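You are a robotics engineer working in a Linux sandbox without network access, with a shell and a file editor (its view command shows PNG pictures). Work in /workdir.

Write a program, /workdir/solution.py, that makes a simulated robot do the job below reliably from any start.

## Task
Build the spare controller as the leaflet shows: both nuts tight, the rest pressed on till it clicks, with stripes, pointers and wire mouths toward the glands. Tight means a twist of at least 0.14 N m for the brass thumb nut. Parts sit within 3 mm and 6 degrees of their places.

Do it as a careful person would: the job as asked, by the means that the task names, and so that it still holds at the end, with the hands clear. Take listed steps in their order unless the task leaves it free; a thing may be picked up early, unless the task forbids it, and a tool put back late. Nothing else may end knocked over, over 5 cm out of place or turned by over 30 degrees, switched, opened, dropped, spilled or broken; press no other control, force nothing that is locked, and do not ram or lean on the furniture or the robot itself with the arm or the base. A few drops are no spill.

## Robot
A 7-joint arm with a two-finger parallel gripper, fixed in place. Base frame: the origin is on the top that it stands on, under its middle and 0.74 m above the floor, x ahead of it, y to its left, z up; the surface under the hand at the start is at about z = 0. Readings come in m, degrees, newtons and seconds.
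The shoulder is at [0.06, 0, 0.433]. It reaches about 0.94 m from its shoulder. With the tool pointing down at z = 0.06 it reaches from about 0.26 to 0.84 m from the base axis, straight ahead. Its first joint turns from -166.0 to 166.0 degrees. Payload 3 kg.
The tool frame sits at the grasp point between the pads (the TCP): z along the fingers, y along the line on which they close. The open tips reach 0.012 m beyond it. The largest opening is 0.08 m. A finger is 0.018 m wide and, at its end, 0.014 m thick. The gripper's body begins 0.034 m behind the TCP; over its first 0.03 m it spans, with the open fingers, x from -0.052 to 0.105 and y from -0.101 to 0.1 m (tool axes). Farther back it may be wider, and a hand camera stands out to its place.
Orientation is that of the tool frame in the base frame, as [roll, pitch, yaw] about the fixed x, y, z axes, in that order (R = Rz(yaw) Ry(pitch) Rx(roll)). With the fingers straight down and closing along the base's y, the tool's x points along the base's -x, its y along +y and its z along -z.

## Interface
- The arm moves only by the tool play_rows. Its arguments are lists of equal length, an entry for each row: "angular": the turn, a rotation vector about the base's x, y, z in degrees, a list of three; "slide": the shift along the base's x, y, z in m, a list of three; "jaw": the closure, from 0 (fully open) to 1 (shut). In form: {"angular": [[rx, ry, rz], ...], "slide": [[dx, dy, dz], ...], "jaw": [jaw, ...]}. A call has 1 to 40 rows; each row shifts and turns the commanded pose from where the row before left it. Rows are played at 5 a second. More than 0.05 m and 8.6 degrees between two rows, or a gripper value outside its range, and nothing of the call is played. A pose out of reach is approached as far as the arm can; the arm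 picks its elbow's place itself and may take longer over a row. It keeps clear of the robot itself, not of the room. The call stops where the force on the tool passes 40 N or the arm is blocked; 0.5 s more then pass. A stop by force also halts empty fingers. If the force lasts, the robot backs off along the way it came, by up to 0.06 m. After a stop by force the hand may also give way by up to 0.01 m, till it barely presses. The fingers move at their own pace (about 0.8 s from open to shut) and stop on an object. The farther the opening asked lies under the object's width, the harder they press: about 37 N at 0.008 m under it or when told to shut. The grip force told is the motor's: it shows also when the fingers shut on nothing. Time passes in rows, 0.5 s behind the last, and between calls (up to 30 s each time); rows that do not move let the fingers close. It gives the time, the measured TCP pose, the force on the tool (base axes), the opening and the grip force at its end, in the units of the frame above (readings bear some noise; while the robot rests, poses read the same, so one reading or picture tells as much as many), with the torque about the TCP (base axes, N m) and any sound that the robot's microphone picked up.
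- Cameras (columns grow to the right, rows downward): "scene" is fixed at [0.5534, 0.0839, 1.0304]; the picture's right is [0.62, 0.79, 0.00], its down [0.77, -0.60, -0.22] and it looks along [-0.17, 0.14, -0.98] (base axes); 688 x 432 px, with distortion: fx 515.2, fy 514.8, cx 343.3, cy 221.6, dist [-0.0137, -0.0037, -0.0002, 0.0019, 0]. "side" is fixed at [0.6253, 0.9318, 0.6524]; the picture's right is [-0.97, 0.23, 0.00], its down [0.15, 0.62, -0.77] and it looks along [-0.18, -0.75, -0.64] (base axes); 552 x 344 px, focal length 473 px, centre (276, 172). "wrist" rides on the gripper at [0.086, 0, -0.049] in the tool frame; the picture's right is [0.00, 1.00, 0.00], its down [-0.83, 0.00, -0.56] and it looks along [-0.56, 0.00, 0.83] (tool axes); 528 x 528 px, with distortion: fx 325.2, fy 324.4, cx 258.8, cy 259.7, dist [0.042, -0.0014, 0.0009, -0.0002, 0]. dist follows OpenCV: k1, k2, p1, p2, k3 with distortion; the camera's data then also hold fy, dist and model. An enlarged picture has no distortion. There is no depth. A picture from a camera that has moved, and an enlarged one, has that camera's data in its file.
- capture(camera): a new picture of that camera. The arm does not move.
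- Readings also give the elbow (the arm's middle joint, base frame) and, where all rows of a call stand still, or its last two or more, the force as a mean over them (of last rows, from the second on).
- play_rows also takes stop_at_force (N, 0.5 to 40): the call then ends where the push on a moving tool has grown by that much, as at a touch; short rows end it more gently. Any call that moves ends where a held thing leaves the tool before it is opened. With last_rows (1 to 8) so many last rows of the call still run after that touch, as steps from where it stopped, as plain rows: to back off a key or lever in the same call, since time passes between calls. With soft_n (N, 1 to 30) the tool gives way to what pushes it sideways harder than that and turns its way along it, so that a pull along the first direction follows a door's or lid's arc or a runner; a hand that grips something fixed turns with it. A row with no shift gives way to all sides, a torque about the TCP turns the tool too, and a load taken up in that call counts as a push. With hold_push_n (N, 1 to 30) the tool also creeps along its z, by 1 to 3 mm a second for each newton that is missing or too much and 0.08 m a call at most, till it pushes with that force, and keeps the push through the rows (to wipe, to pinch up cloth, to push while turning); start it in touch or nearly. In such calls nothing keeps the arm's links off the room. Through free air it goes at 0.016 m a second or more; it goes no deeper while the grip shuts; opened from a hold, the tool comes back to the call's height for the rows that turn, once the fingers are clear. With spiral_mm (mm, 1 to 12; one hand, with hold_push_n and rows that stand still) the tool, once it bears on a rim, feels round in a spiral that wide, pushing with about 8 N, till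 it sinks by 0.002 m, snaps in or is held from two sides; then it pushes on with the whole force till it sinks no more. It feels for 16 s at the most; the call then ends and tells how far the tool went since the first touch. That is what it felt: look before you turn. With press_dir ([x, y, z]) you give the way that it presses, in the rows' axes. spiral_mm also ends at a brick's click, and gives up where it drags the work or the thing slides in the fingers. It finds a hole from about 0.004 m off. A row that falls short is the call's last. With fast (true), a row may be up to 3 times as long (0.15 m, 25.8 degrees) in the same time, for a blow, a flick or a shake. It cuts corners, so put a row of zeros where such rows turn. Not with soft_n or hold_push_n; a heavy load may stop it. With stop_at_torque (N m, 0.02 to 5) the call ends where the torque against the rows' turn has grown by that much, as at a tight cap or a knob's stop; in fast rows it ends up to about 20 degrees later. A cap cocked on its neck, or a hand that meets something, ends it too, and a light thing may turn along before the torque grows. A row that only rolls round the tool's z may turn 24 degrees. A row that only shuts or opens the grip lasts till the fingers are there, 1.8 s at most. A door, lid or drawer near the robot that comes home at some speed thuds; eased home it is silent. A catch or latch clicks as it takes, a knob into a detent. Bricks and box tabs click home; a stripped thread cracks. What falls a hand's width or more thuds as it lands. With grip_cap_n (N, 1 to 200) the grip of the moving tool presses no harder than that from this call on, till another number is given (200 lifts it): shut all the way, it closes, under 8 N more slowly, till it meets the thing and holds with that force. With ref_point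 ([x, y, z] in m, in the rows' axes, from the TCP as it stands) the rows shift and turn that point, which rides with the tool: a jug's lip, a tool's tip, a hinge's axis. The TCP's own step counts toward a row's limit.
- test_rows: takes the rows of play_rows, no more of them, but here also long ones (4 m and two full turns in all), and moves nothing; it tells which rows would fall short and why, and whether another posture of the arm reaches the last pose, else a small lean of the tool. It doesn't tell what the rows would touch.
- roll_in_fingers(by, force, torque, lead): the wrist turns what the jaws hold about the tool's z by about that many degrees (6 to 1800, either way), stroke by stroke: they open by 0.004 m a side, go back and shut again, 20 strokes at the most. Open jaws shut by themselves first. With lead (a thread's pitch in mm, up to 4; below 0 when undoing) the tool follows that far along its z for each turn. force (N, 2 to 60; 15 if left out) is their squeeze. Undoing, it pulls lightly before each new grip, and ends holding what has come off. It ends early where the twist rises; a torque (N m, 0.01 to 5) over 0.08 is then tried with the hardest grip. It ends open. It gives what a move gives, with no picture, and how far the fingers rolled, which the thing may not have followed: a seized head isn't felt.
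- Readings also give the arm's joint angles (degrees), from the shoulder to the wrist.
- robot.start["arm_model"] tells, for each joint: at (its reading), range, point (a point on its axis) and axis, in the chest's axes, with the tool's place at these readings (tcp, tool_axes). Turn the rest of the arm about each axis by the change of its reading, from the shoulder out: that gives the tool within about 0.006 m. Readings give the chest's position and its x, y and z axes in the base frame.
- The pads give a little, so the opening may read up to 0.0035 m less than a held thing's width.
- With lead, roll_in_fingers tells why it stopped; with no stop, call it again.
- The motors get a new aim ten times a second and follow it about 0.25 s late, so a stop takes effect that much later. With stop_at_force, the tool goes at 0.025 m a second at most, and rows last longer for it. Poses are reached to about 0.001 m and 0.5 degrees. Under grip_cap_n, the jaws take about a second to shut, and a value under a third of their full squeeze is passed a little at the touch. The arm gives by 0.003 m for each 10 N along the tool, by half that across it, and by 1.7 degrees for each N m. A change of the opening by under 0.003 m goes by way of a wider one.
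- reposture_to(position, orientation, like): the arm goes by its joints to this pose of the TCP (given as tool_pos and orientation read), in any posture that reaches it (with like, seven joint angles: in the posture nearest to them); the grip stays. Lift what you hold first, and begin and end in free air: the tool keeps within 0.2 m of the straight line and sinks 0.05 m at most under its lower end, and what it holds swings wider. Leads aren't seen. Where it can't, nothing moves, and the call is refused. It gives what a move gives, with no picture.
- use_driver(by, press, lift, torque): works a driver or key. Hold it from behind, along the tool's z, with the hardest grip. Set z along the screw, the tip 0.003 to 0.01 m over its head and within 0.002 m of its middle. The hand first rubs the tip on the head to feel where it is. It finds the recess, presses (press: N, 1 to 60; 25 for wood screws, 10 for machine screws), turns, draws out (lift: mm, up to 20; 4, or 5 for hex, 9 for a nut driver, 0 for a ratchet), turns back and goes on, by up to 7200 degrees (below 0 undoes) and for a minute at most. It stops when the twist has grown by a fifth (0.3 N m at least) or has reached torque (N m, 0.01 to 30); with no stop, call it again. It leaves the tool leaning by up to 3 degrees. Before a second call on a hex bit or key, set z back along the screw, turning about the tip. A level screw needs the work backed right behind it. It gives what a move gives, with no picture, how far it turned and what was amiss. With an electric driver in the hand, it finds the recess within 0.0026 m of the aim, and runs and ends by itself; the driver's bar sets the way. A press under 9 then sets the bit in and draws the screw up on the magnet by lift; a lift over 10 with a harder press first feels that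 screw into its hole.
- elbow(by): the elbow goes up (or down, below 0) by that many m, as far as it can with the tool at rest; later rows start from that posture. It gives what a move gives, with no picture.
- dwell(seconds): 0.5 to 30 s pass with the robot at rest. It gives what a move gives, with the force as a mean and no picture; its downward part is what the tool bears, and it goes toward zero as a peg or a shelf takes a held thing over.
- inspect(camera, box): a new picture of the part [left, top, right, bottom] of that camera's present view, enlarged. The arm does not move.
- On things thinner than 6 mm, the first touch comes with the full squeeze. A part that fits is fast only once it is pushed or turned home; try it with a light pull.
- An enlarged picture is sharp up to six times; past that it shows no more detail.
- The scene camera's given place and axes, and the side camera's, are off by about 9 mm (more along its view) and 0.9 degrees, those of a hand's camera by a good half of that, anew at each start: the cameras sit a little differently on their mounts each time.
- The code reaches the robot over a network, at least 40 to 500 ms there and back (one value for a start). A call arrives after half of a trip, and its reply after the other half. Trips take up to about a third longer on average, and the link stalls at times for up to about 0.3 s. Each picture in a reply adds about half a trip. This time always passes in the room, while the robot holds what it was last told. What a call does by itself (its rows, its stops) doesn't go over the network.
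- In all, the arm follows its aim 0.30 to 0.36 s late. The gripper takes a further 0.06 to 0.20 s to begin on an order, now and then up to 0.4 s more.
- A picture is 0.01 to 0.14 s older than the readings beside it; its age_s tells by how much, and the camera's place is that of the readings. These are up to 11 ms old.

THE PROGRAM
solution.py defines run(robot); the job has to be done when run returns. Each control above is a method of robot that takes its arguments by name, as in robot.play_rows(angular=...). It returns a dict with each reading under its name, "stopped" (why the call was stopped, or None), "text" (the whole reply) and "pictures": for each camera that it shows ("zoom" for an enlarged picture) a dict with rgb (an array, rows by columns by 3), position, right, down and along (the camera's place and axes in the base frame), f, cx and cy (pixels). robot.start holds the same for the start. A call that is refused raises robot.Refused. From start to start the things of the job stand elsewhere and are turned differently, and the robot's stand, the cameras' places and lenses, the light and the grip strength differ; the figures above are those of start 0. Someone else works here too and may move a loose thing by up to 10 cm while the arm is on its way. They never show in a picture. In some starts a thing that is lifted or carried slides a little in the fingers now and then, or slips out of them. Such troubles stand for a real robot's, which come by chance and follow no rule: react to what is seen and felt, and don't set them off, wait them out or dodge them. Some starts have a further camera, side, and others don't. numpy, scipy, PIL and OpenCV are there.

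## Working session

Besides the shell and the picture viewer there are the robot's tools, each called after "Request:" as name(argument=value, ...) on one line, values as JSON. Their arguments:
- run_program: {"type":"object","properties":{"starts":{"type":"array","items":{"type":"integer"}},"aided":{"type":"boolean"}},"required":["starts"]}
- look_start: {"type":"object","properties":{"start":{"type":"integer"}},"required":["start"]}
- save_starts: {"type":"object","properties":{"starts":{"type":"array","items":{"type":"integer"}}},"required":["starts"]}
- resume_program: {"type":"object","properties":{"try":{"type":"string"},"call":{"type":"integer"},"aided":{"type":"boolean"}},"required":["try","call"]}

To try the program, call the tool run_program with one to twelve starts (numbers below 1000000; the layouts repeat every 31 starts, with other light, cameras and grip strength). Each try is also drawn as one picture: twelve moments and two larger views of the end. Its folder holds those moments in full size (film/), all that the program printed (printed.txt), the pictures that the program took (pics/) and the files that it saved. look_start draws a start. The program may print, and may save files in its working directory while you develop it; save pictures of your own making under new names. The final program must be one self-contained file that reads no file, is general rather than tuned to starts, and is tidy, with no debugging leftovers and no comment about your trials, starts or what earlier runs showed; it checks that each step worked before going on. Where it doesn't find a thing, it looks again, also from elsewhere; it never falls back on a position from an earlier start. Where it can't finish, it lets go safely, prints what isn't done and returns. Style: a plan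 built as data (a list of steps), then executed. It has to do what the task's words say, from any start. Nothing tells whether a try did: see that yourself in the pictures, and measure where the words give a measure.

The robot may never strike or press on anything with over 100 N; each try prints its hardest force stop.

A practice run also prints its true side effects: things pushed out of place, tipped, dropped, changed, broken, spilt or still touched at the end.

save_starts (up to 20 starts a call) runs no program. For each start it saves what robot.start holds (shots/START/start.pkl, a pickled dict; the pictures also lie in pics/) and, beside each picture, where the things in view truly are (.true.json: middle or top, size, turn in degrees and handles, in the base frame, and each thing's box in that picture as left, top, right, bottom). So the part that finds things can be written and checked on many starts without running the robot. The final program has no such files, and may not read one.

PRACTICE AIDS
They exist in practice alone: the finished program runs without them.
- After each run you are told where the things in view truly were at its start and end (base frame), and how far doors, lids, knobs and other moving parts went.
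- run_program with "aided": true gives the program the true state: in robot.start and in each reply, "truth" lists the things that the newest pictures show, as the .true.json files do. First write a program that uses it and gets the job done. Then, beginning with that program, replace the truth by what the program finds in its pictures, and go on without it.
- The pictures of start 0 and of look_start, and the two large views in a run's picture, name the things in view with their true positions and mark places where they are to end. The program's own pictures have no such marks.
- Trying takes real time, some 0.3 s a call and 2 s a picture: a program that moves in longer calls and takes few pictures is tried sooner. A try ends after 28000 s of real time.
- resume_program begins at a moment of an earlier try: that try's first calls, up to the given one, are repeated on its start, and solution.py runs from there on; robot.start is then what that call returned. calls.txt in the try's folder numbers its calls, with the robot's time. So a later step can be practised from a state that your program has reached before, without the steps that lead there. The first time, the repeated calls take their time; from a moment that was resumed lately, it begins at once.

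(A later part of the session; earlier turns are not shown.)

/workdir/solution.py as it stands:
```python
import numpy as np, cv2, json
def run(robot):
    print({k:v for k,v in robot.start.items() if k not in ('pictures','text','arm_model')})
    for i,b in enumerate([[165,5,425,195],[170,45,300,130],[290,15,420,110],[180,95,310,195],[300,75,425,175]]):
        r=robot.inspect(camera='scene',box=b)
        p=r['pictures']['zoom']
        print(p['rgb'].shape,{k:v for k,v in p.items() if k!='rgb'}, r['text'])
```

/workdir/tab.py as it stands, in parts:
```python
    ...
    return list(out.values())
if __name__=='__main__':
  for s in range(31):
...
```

View /workdir/pics/m1.png

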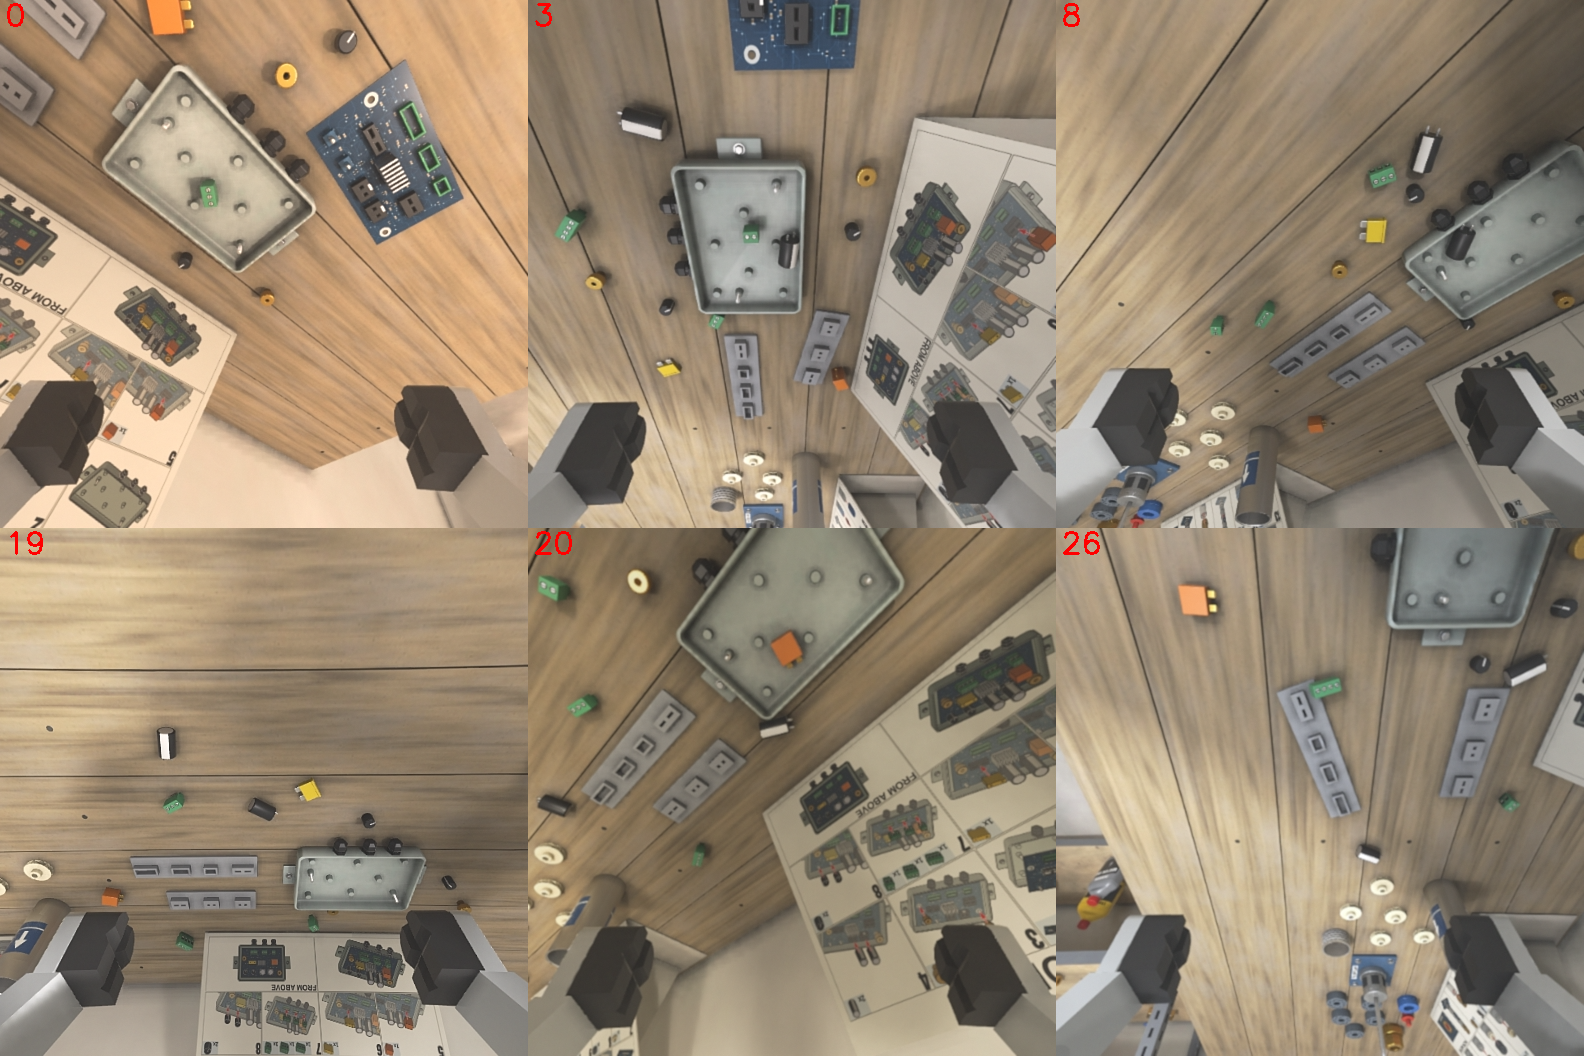

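```bash
cd /workdir; mkdir -p dev; cat > dev/x0.py <<'E'
import numpy as np, cv2, json, pickle, time
from scipy.spatial.transform import Rotation as Ro
np.set_printoptions(precision=4,suppress=True,linewidth=200)
def Rz(a): return Ro.from_euler('z',a,degrees=True).as_matrix()
def Ry(a): return Ro.from_euler('y',a,degrees=True).as_matrix()
def Rx(a): return Ro.from_euler('x',a,degrees=True).as_matrix()
DOWN=np.diag([-1.,1,-1])
CAM=np.array([0.086,0,-0.0495]); AL=np.array([-0.562,0,0.827])
class A:
    def __init__(s,robot):
        s.r=robot; s.take(robot.start); s.jaw=1-robot.start['gripper_width']/0.08; s.log=[]
    def take(s,r):
        if 'tool_pos' in r:
            s.last=r; s.p=np.array(r['tool_pos']); s.R=Ro.from_euler('xyz',r['orientation'],degrees=True).as_matrix()
        return r
    def move(s,p=None,R=None,jaw=None,step=0.04,ang=8,hold=0,**k):
        p=s.p if p is None else np.array(p,float); R=s.R if R is None else R
        if jaw is not None: s.jaw=jaw
        rv=Ro.from_matrix(R@s.R.T).as_rotvec(degrees=True); d=p-s.p
        n=int(max(1,np.ceil(np.linalg.norm(d)/step),np.ceil(np.linalg.norm(rv)/ang)))
        t=time.time()
        r=s.r.play_rows(angular=[(rv/n).tolist()]*n+[[0,0,0]]*hold,slide=[(d/n).tolist()]*n+[[0,0,0]]*hold,jaw=[float(np.clip(s.jaw,0,1))]*(n+hold),**k)
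        s.take(r)
        print('mv',n,'err',(s.p-p)*1000,Ro.from_matrix(s.R@R.T).as_rotvec(degrees=True).round(2),r['stopped'],list(r.get('pictures',{})),round(time.time()-t,2),'F',r['contact_force'],'w',r['gripper_width'])
        return r
    def look(s,target,dist,yaw,tilt):
        R=Rz(yaw)@Ry(tilt)@DOWN
        return s.move(np.array(target)-R@(CAM+AL*dist),R)
    def pic(s,tag,box=None,camera='wrist'):
        t=time.time()
        r=s.r.capture(camera=camera) if box is None else s.r.inspect(camera=camera,box=box)
        p=list(r['pictures'].values())[0]
        print('pic',tag,p['rgb'].shape,round(time.time()-t,2))
        s.log.append(dict(tag=tag,pic=p,p=s.p.copy(),R=s.R.copy(),w=s.last['gripper_width'],truth=r.get('truth')))
        return p
    def save(s):
        pickle.dump(s.log,open('log.pkl','wb'))
E
cat dev/x0.py > solution.py; cat >> solution.py <<'E'
def run(robot):
    a=A(robot)
    r=a.look([0.531,0.401,0.01],0.2,0,20)
    print(r['text']); print(list(r))
    p=a.pic('board')
    print(a.R.T@(p['position']-a.p),a.R.T@p['along'])
    p=a.pic('boardz',[130,130,400,400])
    print(a.R.T@(p['position']-a.p),a.R.T@p['along'])
    r=a.look([0.531,0.401,0.01],0.17,45,0)
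    p=a.pic('board')
    print(a.R.T@(p['position']-a.p),a.R.T@p['along'])
    for n,t in [('cap',[.348,.112,.011]),('relay',[.405,.19,.009]),('fuse',[.279,.218,.004]),('p2',[.251,.062,.012]),('p3',[.554,.211,.02]),('knob',[.421,.335,.009]),('nut',[.445,.286,.01])]:
        for yaw in (0,100):
            a.look(t,0.17,yaw,0)
            p=a.pic(n,[205,205,315,315])
            print(a.R.T@(p['position']-a.p),a.R.T@p['along'])
    a.look([0.53,0.2,0.01],0.22,45,20)
    a.pic('case')
    a.look([0.385,0.025,0.01],0.22,45,20)
    a.pic('holders')
    a.save()
E
```

```text
(no output)
```

Request:
run_program(starts=[0])

```text
start 0: the program ran to its end; ended at 48 s after 37 calls; force stops 0; side effects: none; picture: runs/005_start0/film.png
truly, at the start (base frame, m): circuit board middle [0.531, 0.401, 0.013], turned -143.0 degrees; capacitor middle [0.373, -0.146, 0.011], turned 50.0 degrees; capacitor middle [0.348, 0.112, 0.011], turned 8.0 degrees; relay middle [0.405, 0.19, 0.009], turned -177.0 degrees; blade fuse middle [0.279, 0.218, 0.004], turned 96.0 degrees; two-way terminal plug middle [0.251, 0.062, 0.012], turned 76.0 degrees; three-way terminal plug middle [0.554, 0.211, 0.02], turned 6.0 degrees; four-way terminal plug middle [0.457, -0.082, 0.012], turned 66.0 degrees; control knob middle [0.421, 0.335, 0.009], turned -123.0 degrees; control knob middle [0.652, 0.17, 0.009], turned 37.0 degrees; brass thumb nut middle [0.445, 0.286, 0.01], turned 143.0 degrees; brass thumb nut middle [0.708, 0.276, 0.01], turned -28.0 degrees; leaflet middle [0.711, 0.016, 0.133], turned -134.0 degrees; long parts holder middle [0.35, 0.046, 0.007], turned -135.0 degrees; short parts holder middle [0.424, 0.0, 0.007], turned -135.0 degrees
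truly, at the end (base frame, m): circuit board middle [0.531, 0.401, 0.013], turned -143.0 degrees; capacitor middle [0.373, -0.146, 0.011], turned 50.0 degrees; capacitor middle [0.348, 0.112, 0.011], turned 8.0 degrees; relay middle [0.405, 0.19, 0.009], turned -177.0 degrees; blade fuse middle [0.279, 0.218, 0.004], turned 96.0 degrees; two-way terminal plug middle [0.251, 0.062, 0.012], turned 76.0 degrees; three-way terminal plug middle [0.554, 0.211, 0.02], turned 6.0 degrees; four-way terminal plug middle [0.457, -0.082, 0.012], turned 66.0 degrees; control knob middle [0.421, 0.335, 0.009], turned -123.0 degrees; control knob middle [0.652, 0.17, 0.009], turned 37.0 degrees; brass thumb nut middle [0.445, 0.286, 0.01], turned 143.0 degrees; brass thumb nut middle [0.708, 0.276, 0.01], turned -28.0 degrees; long parts holder middle [0.35, 0.046, 0.007], turned -135.0 degrees; short parts holder middle [0.424, 0.0, 0.007], turned -135.0 degrees; leaflet middle [0.711, 0.016, 0.133], turned -134.0 degrees; impeller middle [0.173, -0.131, 0.009], turned -103.0 degrees

mv 13 err [-0.1566 -2.4049 -0.09  ] [-0.15 -0.33 -0.2 ] None [] 1.96 F [0.2, 1.0, -0.4] w 0.08
pic cap (528, 528, 3) 1.14
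[ 0.0861  0.0006 -0.0495] [-0.5624  0.0003  0.827 ]
mv 13 err [-0.86 -0.1   1.01] [-0.   0.1  0.1] None [] 3.05 F [-1.0, 0.4, 0.4] w 0.08
pic relay (528, 528, 3) 2.36
[ 0.0865 -0.0001 -0.0495] [-0.5614 -0.0001  0.8274]
mv 13 err [ 0.4434  0.0951 -0.19  ] [-0.1  -0.02 -0.2 ] None [] 2.33 F [0.3, -0.3, -0.5] w 0.08
pic relay (528, 528, 3) 1.52
[ 0.0859  0.0005 -0.0498] [-0.5616 -0.0006  0.8274]
mv 13 err [-0.56  0.3  -0.79] [ 0.3 -0.4  0.1] None [] 2.51 F [-0.7, 0.3, -0.8] w 0.08
pic fuse (528, 528, 3) 2.29
[ 0.0864  0.0001 -0.0496] [-0.562  -0.001   0.8271]
mv 13 err [-0.1566  1.3951  0.41  ] [ 0.13 -0.18 -0.2 ] None [] 2.41 F [0.9, 0.7, -1.0] w 0.08
pic fuse (528, 528, 3) 1.4
[ 0.0863  0.     -0.0495] [-0.5612  0.0003  0.8276]
mv 13 err [ 9.74 31.2   0.61] [-0.17  0.38 21.6 ] None [] 2.79 F [-0.2, -0.5, -1.0] w 0.08
pic p2 (528, 528, 3) 2.04
[ 0.0865  0.0001 -0.0494] [-0.5617 -0.0008  0.8274]
mv 10 err [-0.6566 38.6951 -0.39  ] [ -0.53   0.15 -73.5 ] None [] 1.1 F [-0.5, -0.7, -0.2] w 0.08
pic p2 (528, 528, 3) 1.4
[ 0.0866  0.0003 -0.0492] [-0.5624 -0.0003  0.8269]
mv 8 err [-47.76 -20.3   -4.09] [ 0.03 -0.7   4.1 ] None [] 2.04 F [-0.9, 0.0, -0.1] w 0.08
pic p3 (528, 528, 3) 1.48
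[ 0.0864  0.0002 -0.0498] [-0.5623  0.0012  0.8269]
mv 12 err [-53.1566  -9.9049  -3.99  ] [  1.32  -0.57 -83.89] None [] 1.07 F [0.1, -0.6, 0.8] w 0.08
pic p3 (528, 528, 3) 1.57
[ 0.0866 -0.0001 -0.0493] [-0.5623  0.0012  0.8271]
mv 5 err [ 11.34 -19.4   -0.09] [ 0.31 -0.49  2.2 ] None [] 1.14 F [0.5, -0.5, -0.9] w 0.08
pic knob (528, 528, 3) 1.12
[ 0.0864 -0.0001 -0.0498] [-0.5621 -0.0004  0.8271]
mv 13 err [-2.3566 -4.3049 -1.39  ] [  0.71  -0.29 -18.9 ] None [] 1.81 F [-0.3, 0.0, 0.4] w 0.08
pic knob (528, 528, 3) 1.13
[ 0.086   0.0007 -0.0496] [-0.5614  0.0001  0.8275]
mv 11 err [-0.16  0.5   0.01] [-0.1 -0.3 -0. ] None [] 1.76 F [-0.3, -0.1, 1.1] w 0.08
pic nut (528, 528, 3) 1.41
[ 0.0863  0.0002 -0.0497] [-0.5621  0.      0.8271]
mv 13 err [-3.3566  0.0951 -0.69  ] [  0.11  -0.3  -15.6 ] None [] 1.79 F [1.2, 0.0, -0.3] w 0.08
pic nut (528, 528, 3) 1.17
[ 0.0861  0.0005 -0.0494] [-0.5622  0.001   0.827 ]
mv 6 err [-91.4195  68.4805 -46.9265] [18.35 -9.11 38.55] None [] 0.81 F [0.0, -0.3, 1.0] w 0.08
pic case (528, 528, 3) 1.57
mv 7 err [ 34.5805 159.2805 -33.0265] [12.26 -6.83 25.81] None [] 0.94 F [-0.2, 0.5, 0.4] w 0.08
pic holders (528, 528, 3) 1.39
```

```bash
cd /workdir; head -32 runs/005_start0/printed.txt; ls runs/005_start0
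```

```text
mv 6 err [-0.5322 -1.6    -0.0397] [-0.38 -0.1   0.14] None [] 1.29 F [-0.4, 0.1, 0.2] w 0.08
t: 2.0
tool_pos: [0.5453, 0.3994, 0.1279]
orientation: [-179.6, -19.9, 180.0]
contact_force: [-0.4, 0.1, 0.2]
ft_torque: [-0.01, 0.01, 0.04]
gripper_width: 0.08
grasp_force: 0.1
joint angles: [31.5, 47.6, 6.2, 91.9, 8.0, 57.3, 30.9]
elbow: [0.3024, 0.1556, 0.5853]
joints allow a turn about the tool's z of: [100.0, -270.0]
chest position: [-0.0, -0.0002, 0.433]
chest axes: [[1.0, 0.0, 0.0], [0.0, 1.0, 0.0], [0.0, 0.0, 1.0]]
['stopped', 'text', 't', 'tool_pos', 'orientation', 'contact_force', 'ft_torque', 'gripper_width', 'grasp_force', 'joint angles', 'elbow', "joints allow a turn about the tool's z of", 'chest position', 'chest axes', 'pictures']
pic board (528, 528, 3) 1.66
[ 0.0869 -0.     -0.0491] [-0.5625  0.0005  0.8268]
pic boardz (528, 528, 3) 0.95
[ 0.0869 -0.0001 -0.0488] [-0.5627  0.0009  0.8267]
mv 7 err [0.6458 2.5458 0.31  ] [0.28 0.57 0.1 ] None [] 1.49 F [-0.5, -0.4, 0.0] w 0.08
pic board (528, 528, 3) 1.79
[ 0.0865  0.0002 -0.0494] [-0.5617  0.      0.8273]
mv 9 err [ 0.84  2.1  -0.39] [ 0.1 -0.3  0. ] None [] 1.55 F [0.2, -1.2, -0.3] w 0.08
pic cap (528, 528, 3) 1.48
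[ 0.0863 -0.0002 -0.0496] [-0.5617 -0.0004  0.8274]
mv 13 err [-0.1566 -2.4049 -0.09  ] [-0.15 -0.33 -0.2 ] None [] 1.96 F [0.2, 1.0, -0.4] w 0.08
pic cap (528, 528, 3) 1.14
[ 0.0861  0.0006 -0.0495] [-0.5624  0.0003  0.827 ]
mv 13 err [-0.86 -0.1   1.01] [-0.   0.1  0.1] None [] 3.05 F [-1.0, 0.4, 0.4] w 0.08
pic relay (528, 528, 3) 2.36
[ 0.0865 -0.0001 -0.0495] [-0.5614 -0.0001  0.8274]
mv 13 err [ 0.4434  0.0951 -0.19  ] [-0.1  -0.02 -0.2 ] None [] 2.33 F [0.3, -0.3, -0.5] w 0.08
pic relay (528, 528, 3) 1.52
calls.txt
film
film.png
log.pkl
pics
printed.txt
solution.py
```

View /workdir/runs/005_start0/film.png

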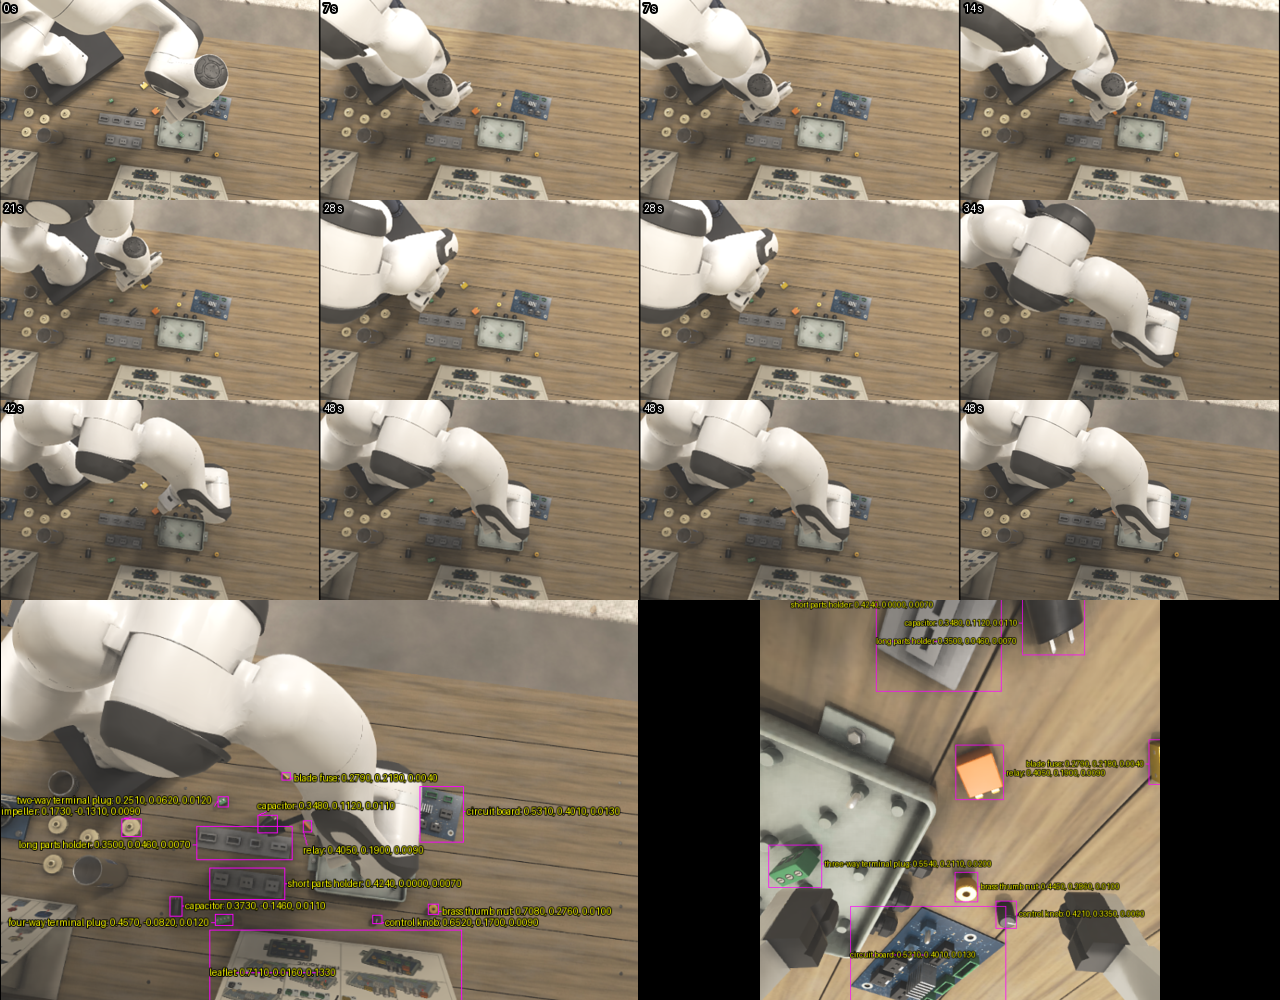

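```bash
cd /workdir; cat > dev/mont.py <<'E'
import pickle,sys,cv2,numpy as np
def mont(ims,out,cols=3,size=None,tags=None):
    o=[]
    for i,im in enumerate(ims):
        im=im.copy()
        if size: im=cv2.resize(im,(size,int(size*im.shape[0]/im.shape[1])),interpolation=cv2.INTER_AREA)
        if tags: cv2.putText(im,str(tags[i]),(4,16),0,0.5,(0,0,255),1)
        o.append(im)
    h=max(i.shape[0] for i in o); w=max(i.shape[1] for i in o)
    o=[cv2.copyMakeBorder(i,0,h-i.shape[0],0,w-i.shape[1],0) for i in o]
    while len(o)%cols: o.append(o[0]*0)
    cv2.imwrite(out,np.vstack([np.hstack(o[i:i+cols]) for i in range(0,len(o),cols)]))
if __name__=='__main__':
    L=pickle.load(open(sys.argv[1]+'/log.pkl','rb'))
    idx=eval(sys.argv[2]) if len(sys.argv)>2 else range(len(L))
    mont([L[i]['pic']['rgb'][:,:,::-1] for i in idx],'/workdir/pics/a.png',int(sys.argv[3]) if len(sys.argv)>3 else 3,int(sys.argv[4]) if len(sys.argv)>4 else None,[f"{i} {L[i]['tag']}" for i in idx])
E
python3 dev/mont.py runs/005_start0 "[1,2,3,4,5,6,7,8,9,13,14,15]" 4 440
```

```text
(no output)
```

View /workdir/pics/a.png

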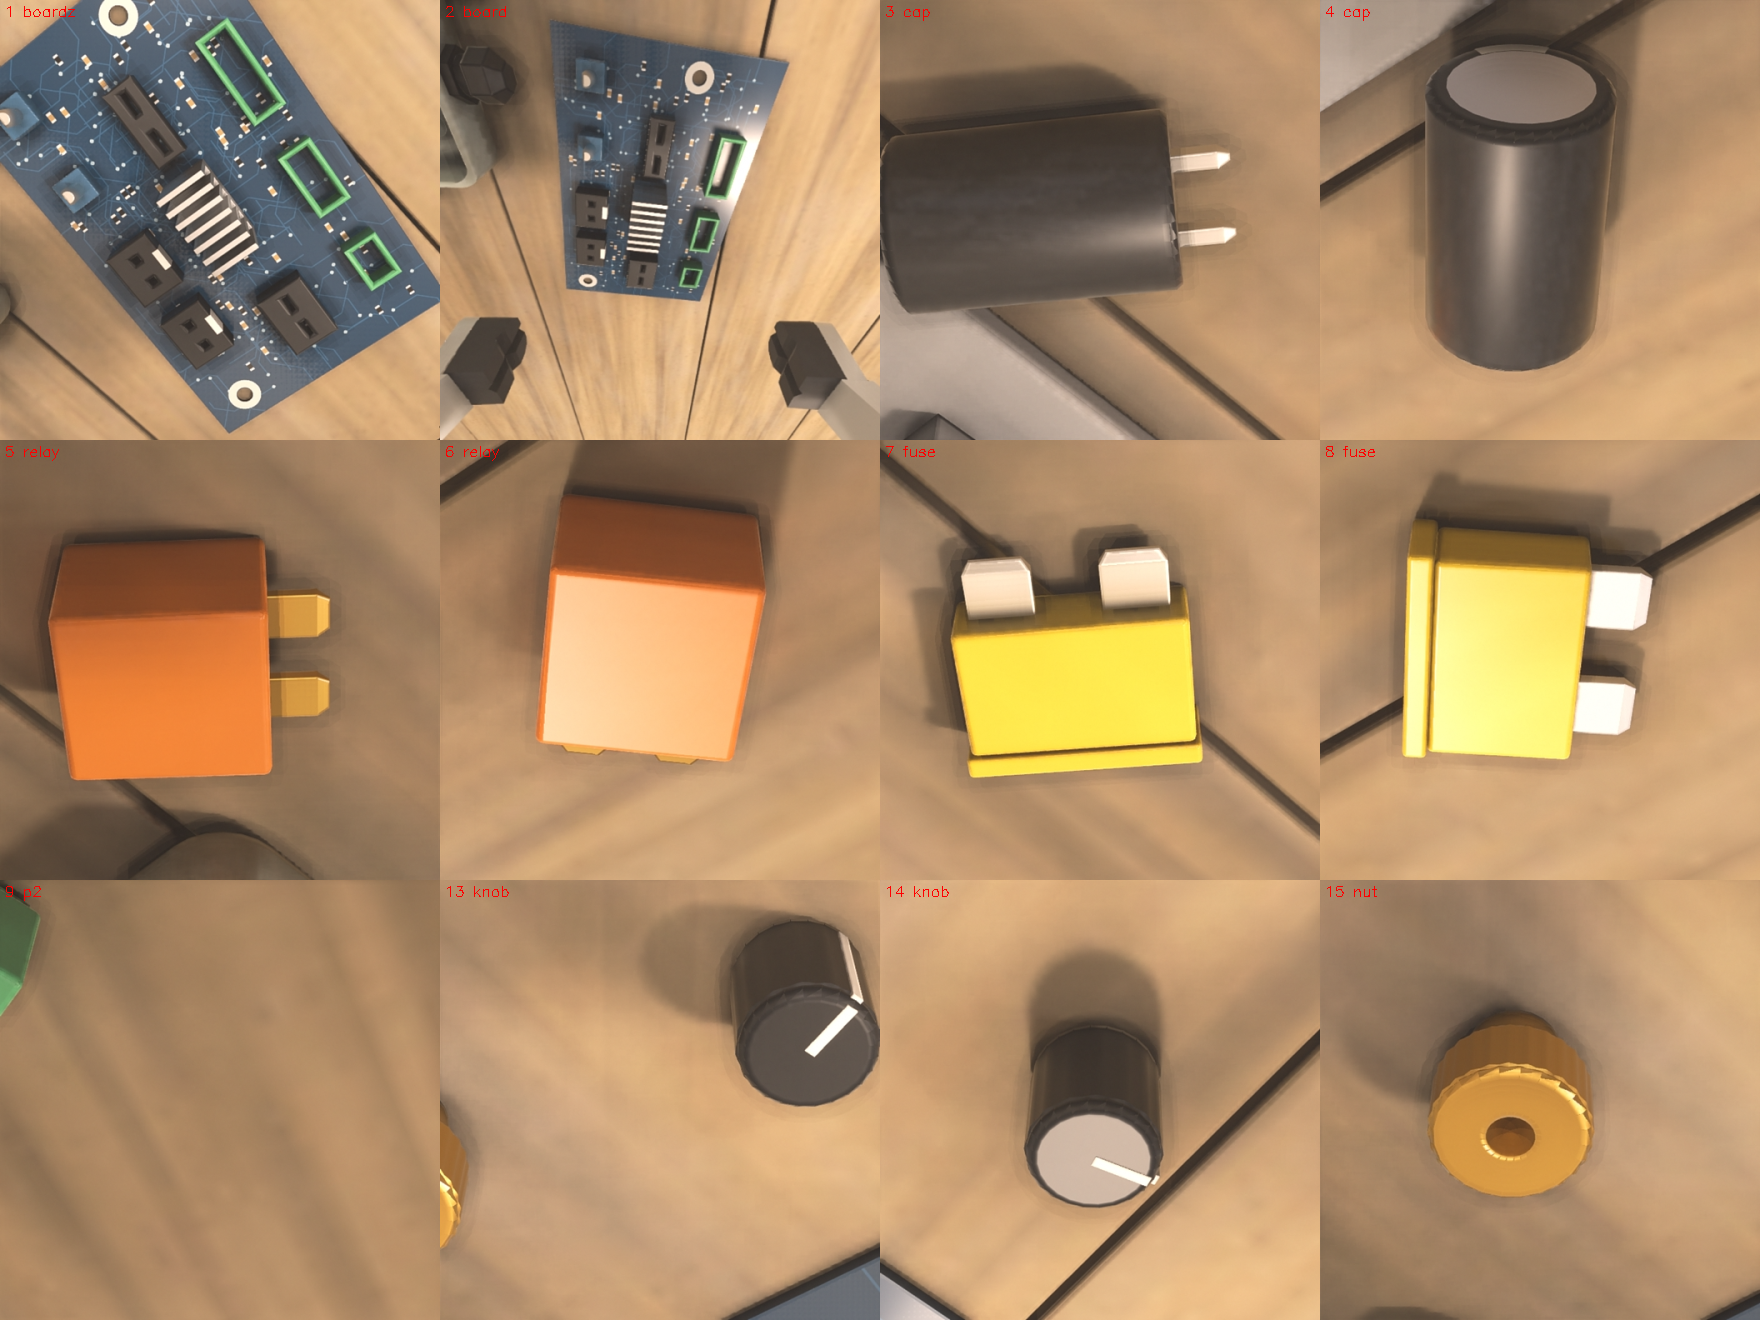

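```bash
cd /workdir; cat >> dev/x0.py <<'E'
class Kin:
    def __init__(s,start):
        m=start['arm_model']; s.q0=np.array(m['at']); s.lo,s.hi=np.array(m['range']).T
        s.pt=np.array(m['point'])+np.array(start['chest position']); s.ax=np.array(m['axis']); s.ax/=np.linalg.norm(s.ax,axis=1)[:,None]
        s.tcp=np.array(m['tcp'])+np.array(start['chest position']); s.R0=Ro.from_matrix(np.array(m['tool_axes']).T).as_matrix()
    def fk(s,q):
        R=np.eye(3);t=np.zeros(3);P=[];Ax=[]
        for i in range(7):
            P.append(R@s.pt[i]+t);Ax.append(R@s.ax[i])
            r=Ro.from_rotvec(s.ax[i]*np.radians(q[i]-s.q0[i])).as_matrix()
            t=t+R@(s.pt[i]-r@s.pt[i]);R=R@r
        return R@s.tcp+t,R@s.R0,np.array(P),np.array(Ax)
    def ik(s,p,R):
        best=None
        for q7 in (-160,-45,70):
          q=np.array([np.degrees(np.arctan2(p[1],p[0])),20,0,120,0,45,q7],float)
          for it in range(80):
            pp,RR,P,Ax=s.fk(q)
            e=np.r_[p-pp,0.3*Ro.from_matrix(R@RR.T).as_rotvec()]
            J=np.vstack([np.cross(Ax,pp-P).T,0.3*Ax.T])
            Ji=J.T@np.linalg.inv(J@J.T+1e-4*np.eye(6))
            g=np.zeros(7);g[2]=-0.3*np.radians(q[2])
            dq=Ji@e+(np.eye(7)-Ji@J)@g
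            q=np.clip(q+np.degrees(dq)*min(1,0.4/max(1e-9,abs(dq).max())),s.lo+3,s.hi-3)
          c=np.linalg.norm(e)*1000+abs(q[2])*0.01+abs(q[4])*0.01
          if best is None or c<best[0]: best=(c,q)
        return best[1]
def go(a,p,R):
    if not hasattr(a,'k'): a.k=Kin(a.r.start)
    p=np.array(p,float); q=a.k.ik(p,R); t=time.time()
    try:
        r=a.take(a.r.reposture_to(position=p.tolist(),orientation=Ro.from_matrix(R).as_euler('xyz',degrees=True).tolist(),like=q.tolist()))
        print('go',q.round(0),np.array(r['joint angles']).round(0),(a.p-p)*1000,r['stopped'],'fk',(a.k.fk(r['joint angles'])[0]-a.p)*1000,round(time.time()-t,1),r['t'])
    except a.r.Refused as e: print('refused',e)
def golook(a,target,dist,yaw,tilt):
    R=Rz(yaw)@Ry(tilt)@DOWN
    go(a,np.array(target)-R@(CAM+AL*dist),R)
def box_at(pic,P,half):
    d=np.array(P)-pic['position']; z=d@pic['along']; u=pic['cx']+pic['f']*(d@pic['right'])/z; v=pic['cy']+pic['f']*(d@pic['down'])/z; h=pic['f']*half/z
    return [int(u-h),int(v-h),int(u+h),int(v+h)]
E
cat dev/x0.py > solution.py; cat >> solution.py <<'E'
def run(robot):
    a=A(robot)
    c=robot.start['pictures']['side']
    P=c['position']+0.62*c['along']
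    for x,y in ((c['right'],None),(c['along'],None)):
        z=c['down']; x=x-z*(x@z); x/=np.linalg.norm(x)
        R=np.stack([x,np.cross(z,x),z],1)
        go(a,P,R)
        a.pic('hand',box_at(c,P-z*0.05,0.12),'side')
        a.move(jaw=0.7,hold=4)
        a.pic('fing',box_at(c,P-z*0.015,0.04),'side')
        a.move(jaw=0,hold=4)
    golook(a,[0.53,0.2,0.01],0.26,45,30)
    a.pic('case',[100,100,420,420])
    golook(a,[0.385,0.025,0.01],0.26,45,30)
    a.pic('holders',[100,100,420,420])
    for yaw in (-80,0,60):
        golook(a,[.554,.211,.02],0.17,yaw,0)
        a.pic('p3',[205,205,315,315])
    golook(a,[.554,.211,.02],0.25,0,-25)
    a.pic('p3',[205,205,315,315])
    golook(a,[.445,.286,.01],0.25,0,-25)
    a.pic('nut',[205,205,315,315])
    golook(a,[.531,.401,.01],0.25,-40,-25)
    a.pic('board',[150,150,370,370])
    a.save()
E
```

```text
(no output)
```

Request:
run_program(starts=[0], aided=true)

```text
start 0: the program ran to its end; ended at 41 s after 26 calls; force stops 0; side effects: none; picture: runs/006_start0/film.png
truly, at the start (base frame, m): circuit board middle [0.531, 0.401, 0.013], turned -143.0 degrees; capacitor middle [0.373, -0.146, 0.011], turned 50.0 degrees; capacitor middle [0.348, 0.112, 0.011], turned 8.0 degrees; relay middle [0.405, 0.19, 0.009], turned -177.0 degrees; blade fuse middle [0.279, 0.218, 0.004], turned 96.0 degrees; two-way terminal plug middle [0.251, 0.062, 0.012], turned 76.0 degrees; three-way terminal plug middle [0.554, 0.211, 0.02], turned 6.0 degrees; four-way terminal plug middle [0.457, -0.082, 0.012], turned 66.0 degrees; control knob middle [0.421, 0.335, 0.009], turned -123.0 degrees; control knob middle [0.652, 0.17, 0.009], turned 37.0 degrees; brass thumb nut middle [0.445, 0.286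, 0.01], turned 143.0 degrees; brass thumb nut middle [0.708, 0.276, 0.01], turned -28.0 degrees; leaflet middle [0.711, 0.016, 0.133], turned -134.0 degrees; long parts holder middle [0.35, 0.046, 0.007], turned -135.0 degrees; short parts holder middle [0.424, 0.0, 0.007], turned -135.0 degrees
truly, at the end (base frame, m): circuit board middle [0.531, 0.401, 0.013], turned -143.0 degrees; capacitor middle [0.373, -0.146, 0.011], turned 50.0 degrees; capacitor middle [0.348, 0.112, 0.011], turned 8.0 degrees; relay middle [0.405, 0.19, 0.009], turned -177.0 degrees; blade fuse middle [0.279, 0.218, 0.004], turned 96.0 degrees; two-way terminal plug middle [0.251, 0.062, 0.012], turned 76.0 degrees; three-way terminal plug middle [0.554, 0.211, 0.02], turned 6.0 degrees; four-way terminal plug middle [0.457, -0.082, 0.012], turned 66.0 degrees; control knob middle [0.421, 0.335, 0.009], turned -123.0 degrees; control knob middle [0.652, 0.17, 0.009], turned 37.0 degrees; brass thumb nut middle [0.445, 0.286, 0.01], turned 143.0 degrees; brass thumb nut middle [0.708, 0.276, 0.01], turned -28.0 degrees
go [ 48.  26.   0. 116.  84.  18. -17.] [ 48.  26.  -1. 116.  85.  19. -17.] [ 0.022 -0.318  0.192] None fk [ 0.2325 -0.0294  0.1602] 1.8 3.1
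pic hand (344, 552, 3) 1.12
mv 1 err [ 0.  -0.1 -0.1] [0.  0.  0.1] None [] 1.26 F [-0.3, 0.6, 0.6] w 0.0233
pic fing (344, 552, 3) 1.25
mv 1 err [0. 0. 0.] [0. 0. 0.] None [] 1.33 F [-0.2, -0.5, -0.4] w 0.0801
go [  48.   26.    0.  116.   84.   18. -107.] [  46.   26.    2.  116.   84.   18. -107.] [ 0.222 -0.318  0.192] None fk [-0.0429 -0.4162 -0.2295] 1.7 11.2
pic hand (344, 552, 3) 1.24
mv 1 err [0. 0. 0.] [ 0.   0.  -0.1] None [] 1.25 F [-1.0, -0.3, 0.1] w 0.0246
pic fing (344, 552, 3) 0.96
mv 1 err [ 0.   0.  -0.1] [0. 0. 0.] None [] 1.29 F [-0.7, 0.4, -1.2] w 0.0799
go [ 27.  35.  -0. 105.  -9.  69. -12.] [ 28.  35.  -1. 105.  -9.  69. -12.] [ 0.2957 -0.2043 -0.1045] None fk [ 0.0564 -0.5742  0.1174] 1.9 19.6
pic case (528, 528, 3) 1.79
go [ 13.  11.  -0. 147. -20.  50. -15.] [ 15.  10.  -1. 147. -20.  50. -15.] [-0.0043  0.3957  0.2955] None fk [ 0.0055  0.0123 -0.0653] 1.5 22.1
pic holders (528, 528, 3) 1.18
go [ 24.  33.  -0. 127.   0.  20. 104.] [ 25.  34.  -1. 126.   2.  20. 103.] [0.5566 0.2049 0.01  ] None fk [ 0.1858 -0.3677  0.3111] 2.2 26.1
pic p3 (528, 528, 3) 1.41
go [ 23.  32.   0. 129.  -0.  19.  24.] [ 23.  32.   0. 129.  -0.  19.  24.] [ 0.64 -0.4  -0.29] None fk [0.6578 0.1831 0.6299] 1.6 29.2
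pic p3 (528, 528, 3) 1.14
go [ 23.  33.  -0. 129.   0.  19. -37.] [ 21.  33.   1. 128.  -2.  19. -36.] [ 0.17    0.0619 -0.09  ] None fk [-0.3368  0.0162 -0.0277] 1.6 32.0
pic p3 (528, 528, 3) 1.41
go [ 45.  28.  -0. 153.  44. -25.   1.] [ 45.  28.  -0. 153.  43. -26.   2.] [ 0.1505 -0.2     0.3158] None fk [0.2295 0.3018 0.1102] 1.4 34.4
pic p3 (528, 528, 3) 1.24
go [ 70.  30.  -0. 152.  66. -26.   4.] [ 70.  30.   0. 152.  66. -26.   4.] [ 0.3505 -0.3     0.5158] None fk [ 0.219  -0.532  -0.3661] 1.2 36.5
pic nut (528, 528, 3) 1.22
go [ 66.  41. -11. 108. -29.  39. 116.] [ 71.  42. -16. 109. -24.  37. 118.] [0.1466 0.1327 0.1158] None fk [-0.4474 -0.5922 -0.2943] 2.2 40.4
pic board (528, 528, 3) 1.49
```

```bash
cd /workdir; python3 dev/mont.py runs/006_start0 "[0,1,2,3]" 2; cp pics/a.png pics/b.png;  python3 dev/mont.py runs/006_start0 "[4,5,6,7,8,9,10,11]" 4 440
```

```text
(no output)
```

View /workdir/pics/b.png

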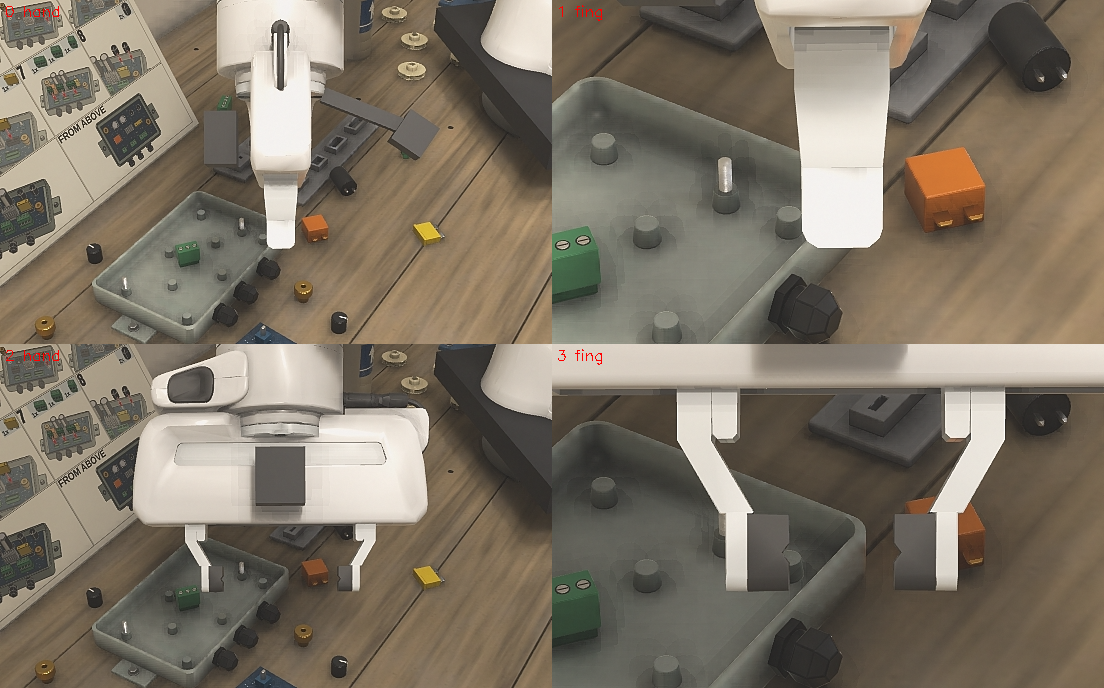

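View /workdir/pics/a.png

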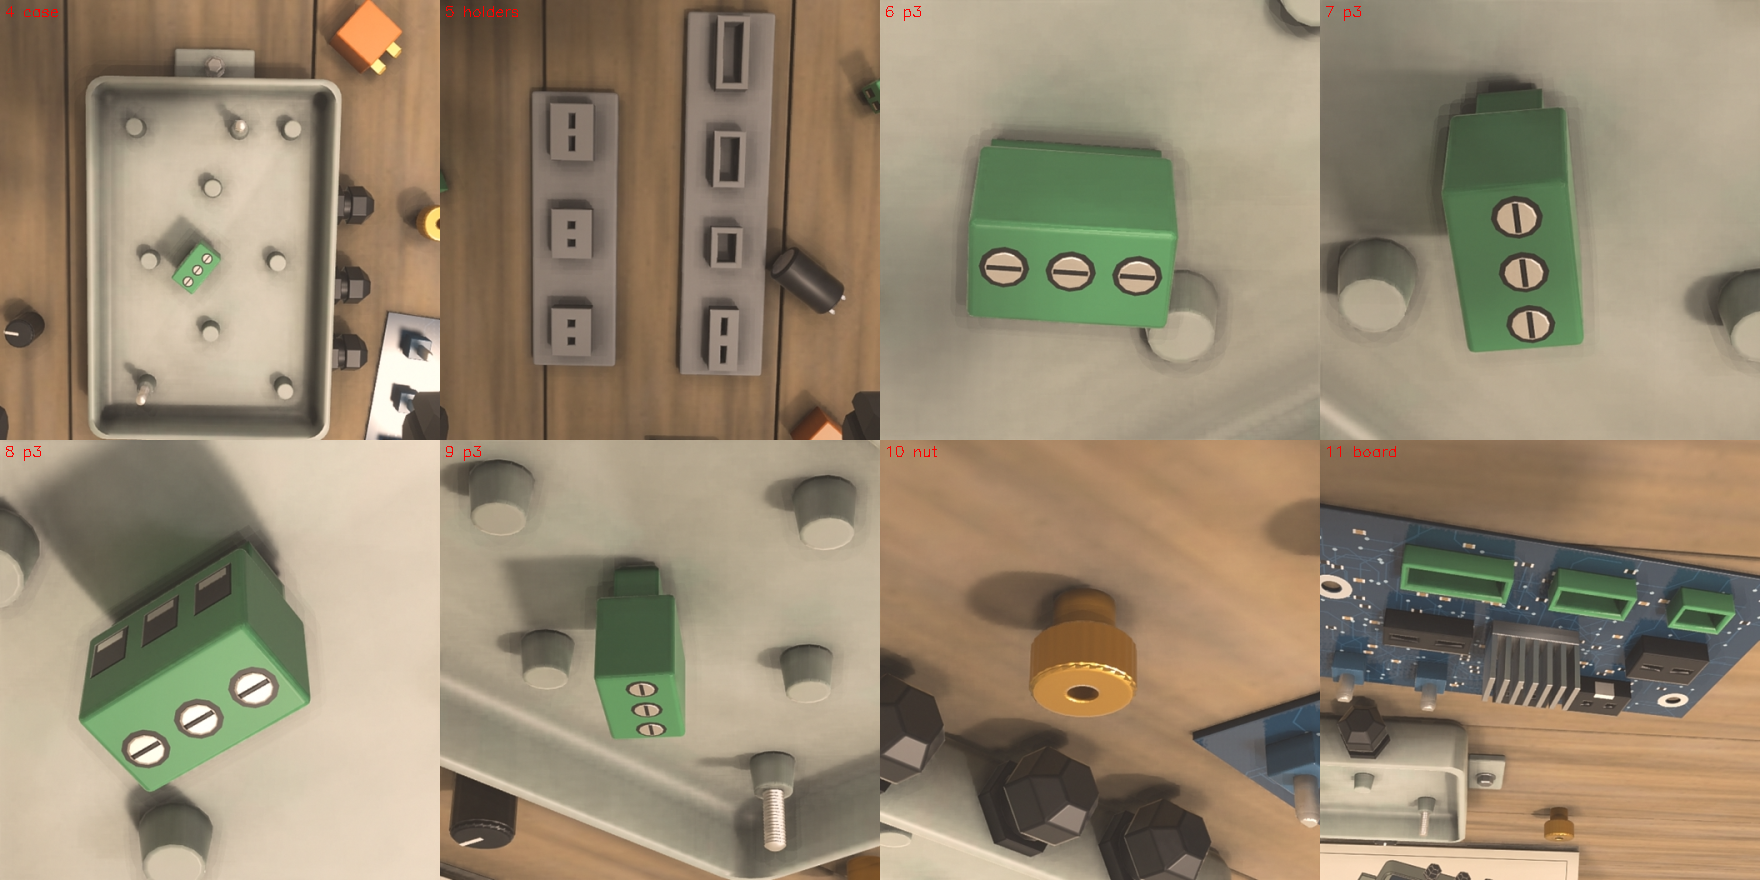

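```bash
cd /workdir; cat dev/x0.py > solution.py; cat >> solution.py <<'E'
def run(robot):
    a=A(robot)
    for yaw,tilt in ((-55,34),(35,34),(125,20),(-10,5),(80,5),(170,0)):
        golook(a,[.531,.401,.005],0.24,yaw,tilt)
        a.pic('board',[120,120,400,400])
        a.pic('boardc',[190,190,330,330])
    for yaw,tilt in ((45,34),(-45,15),(10,0),(100,0)):
        golook(a,[.53,.215,.015],0.28,yaw,tilt)
        a.pic('case',[110,110,410,410])
    for yaw,tilt in ((45,34),(-45,15),(0,5),(75,5)):
        golook(a,[0.385,0.025,0.01],0.26,yaw,tilt)
        a.pic('holders',[110,110,410,410])
    golook(a,[.531,.401,.005],0.3,0,0)
    for j in (0,0.5,0.75,1):
        a.move(jaw=j,hold=5)
        a.pic('fing')
    a.move(jaw=0.75,hold=5)
    a.pic('fingz',[170,340,350,520])
    a.save()
E
```

```text
(no output)
```

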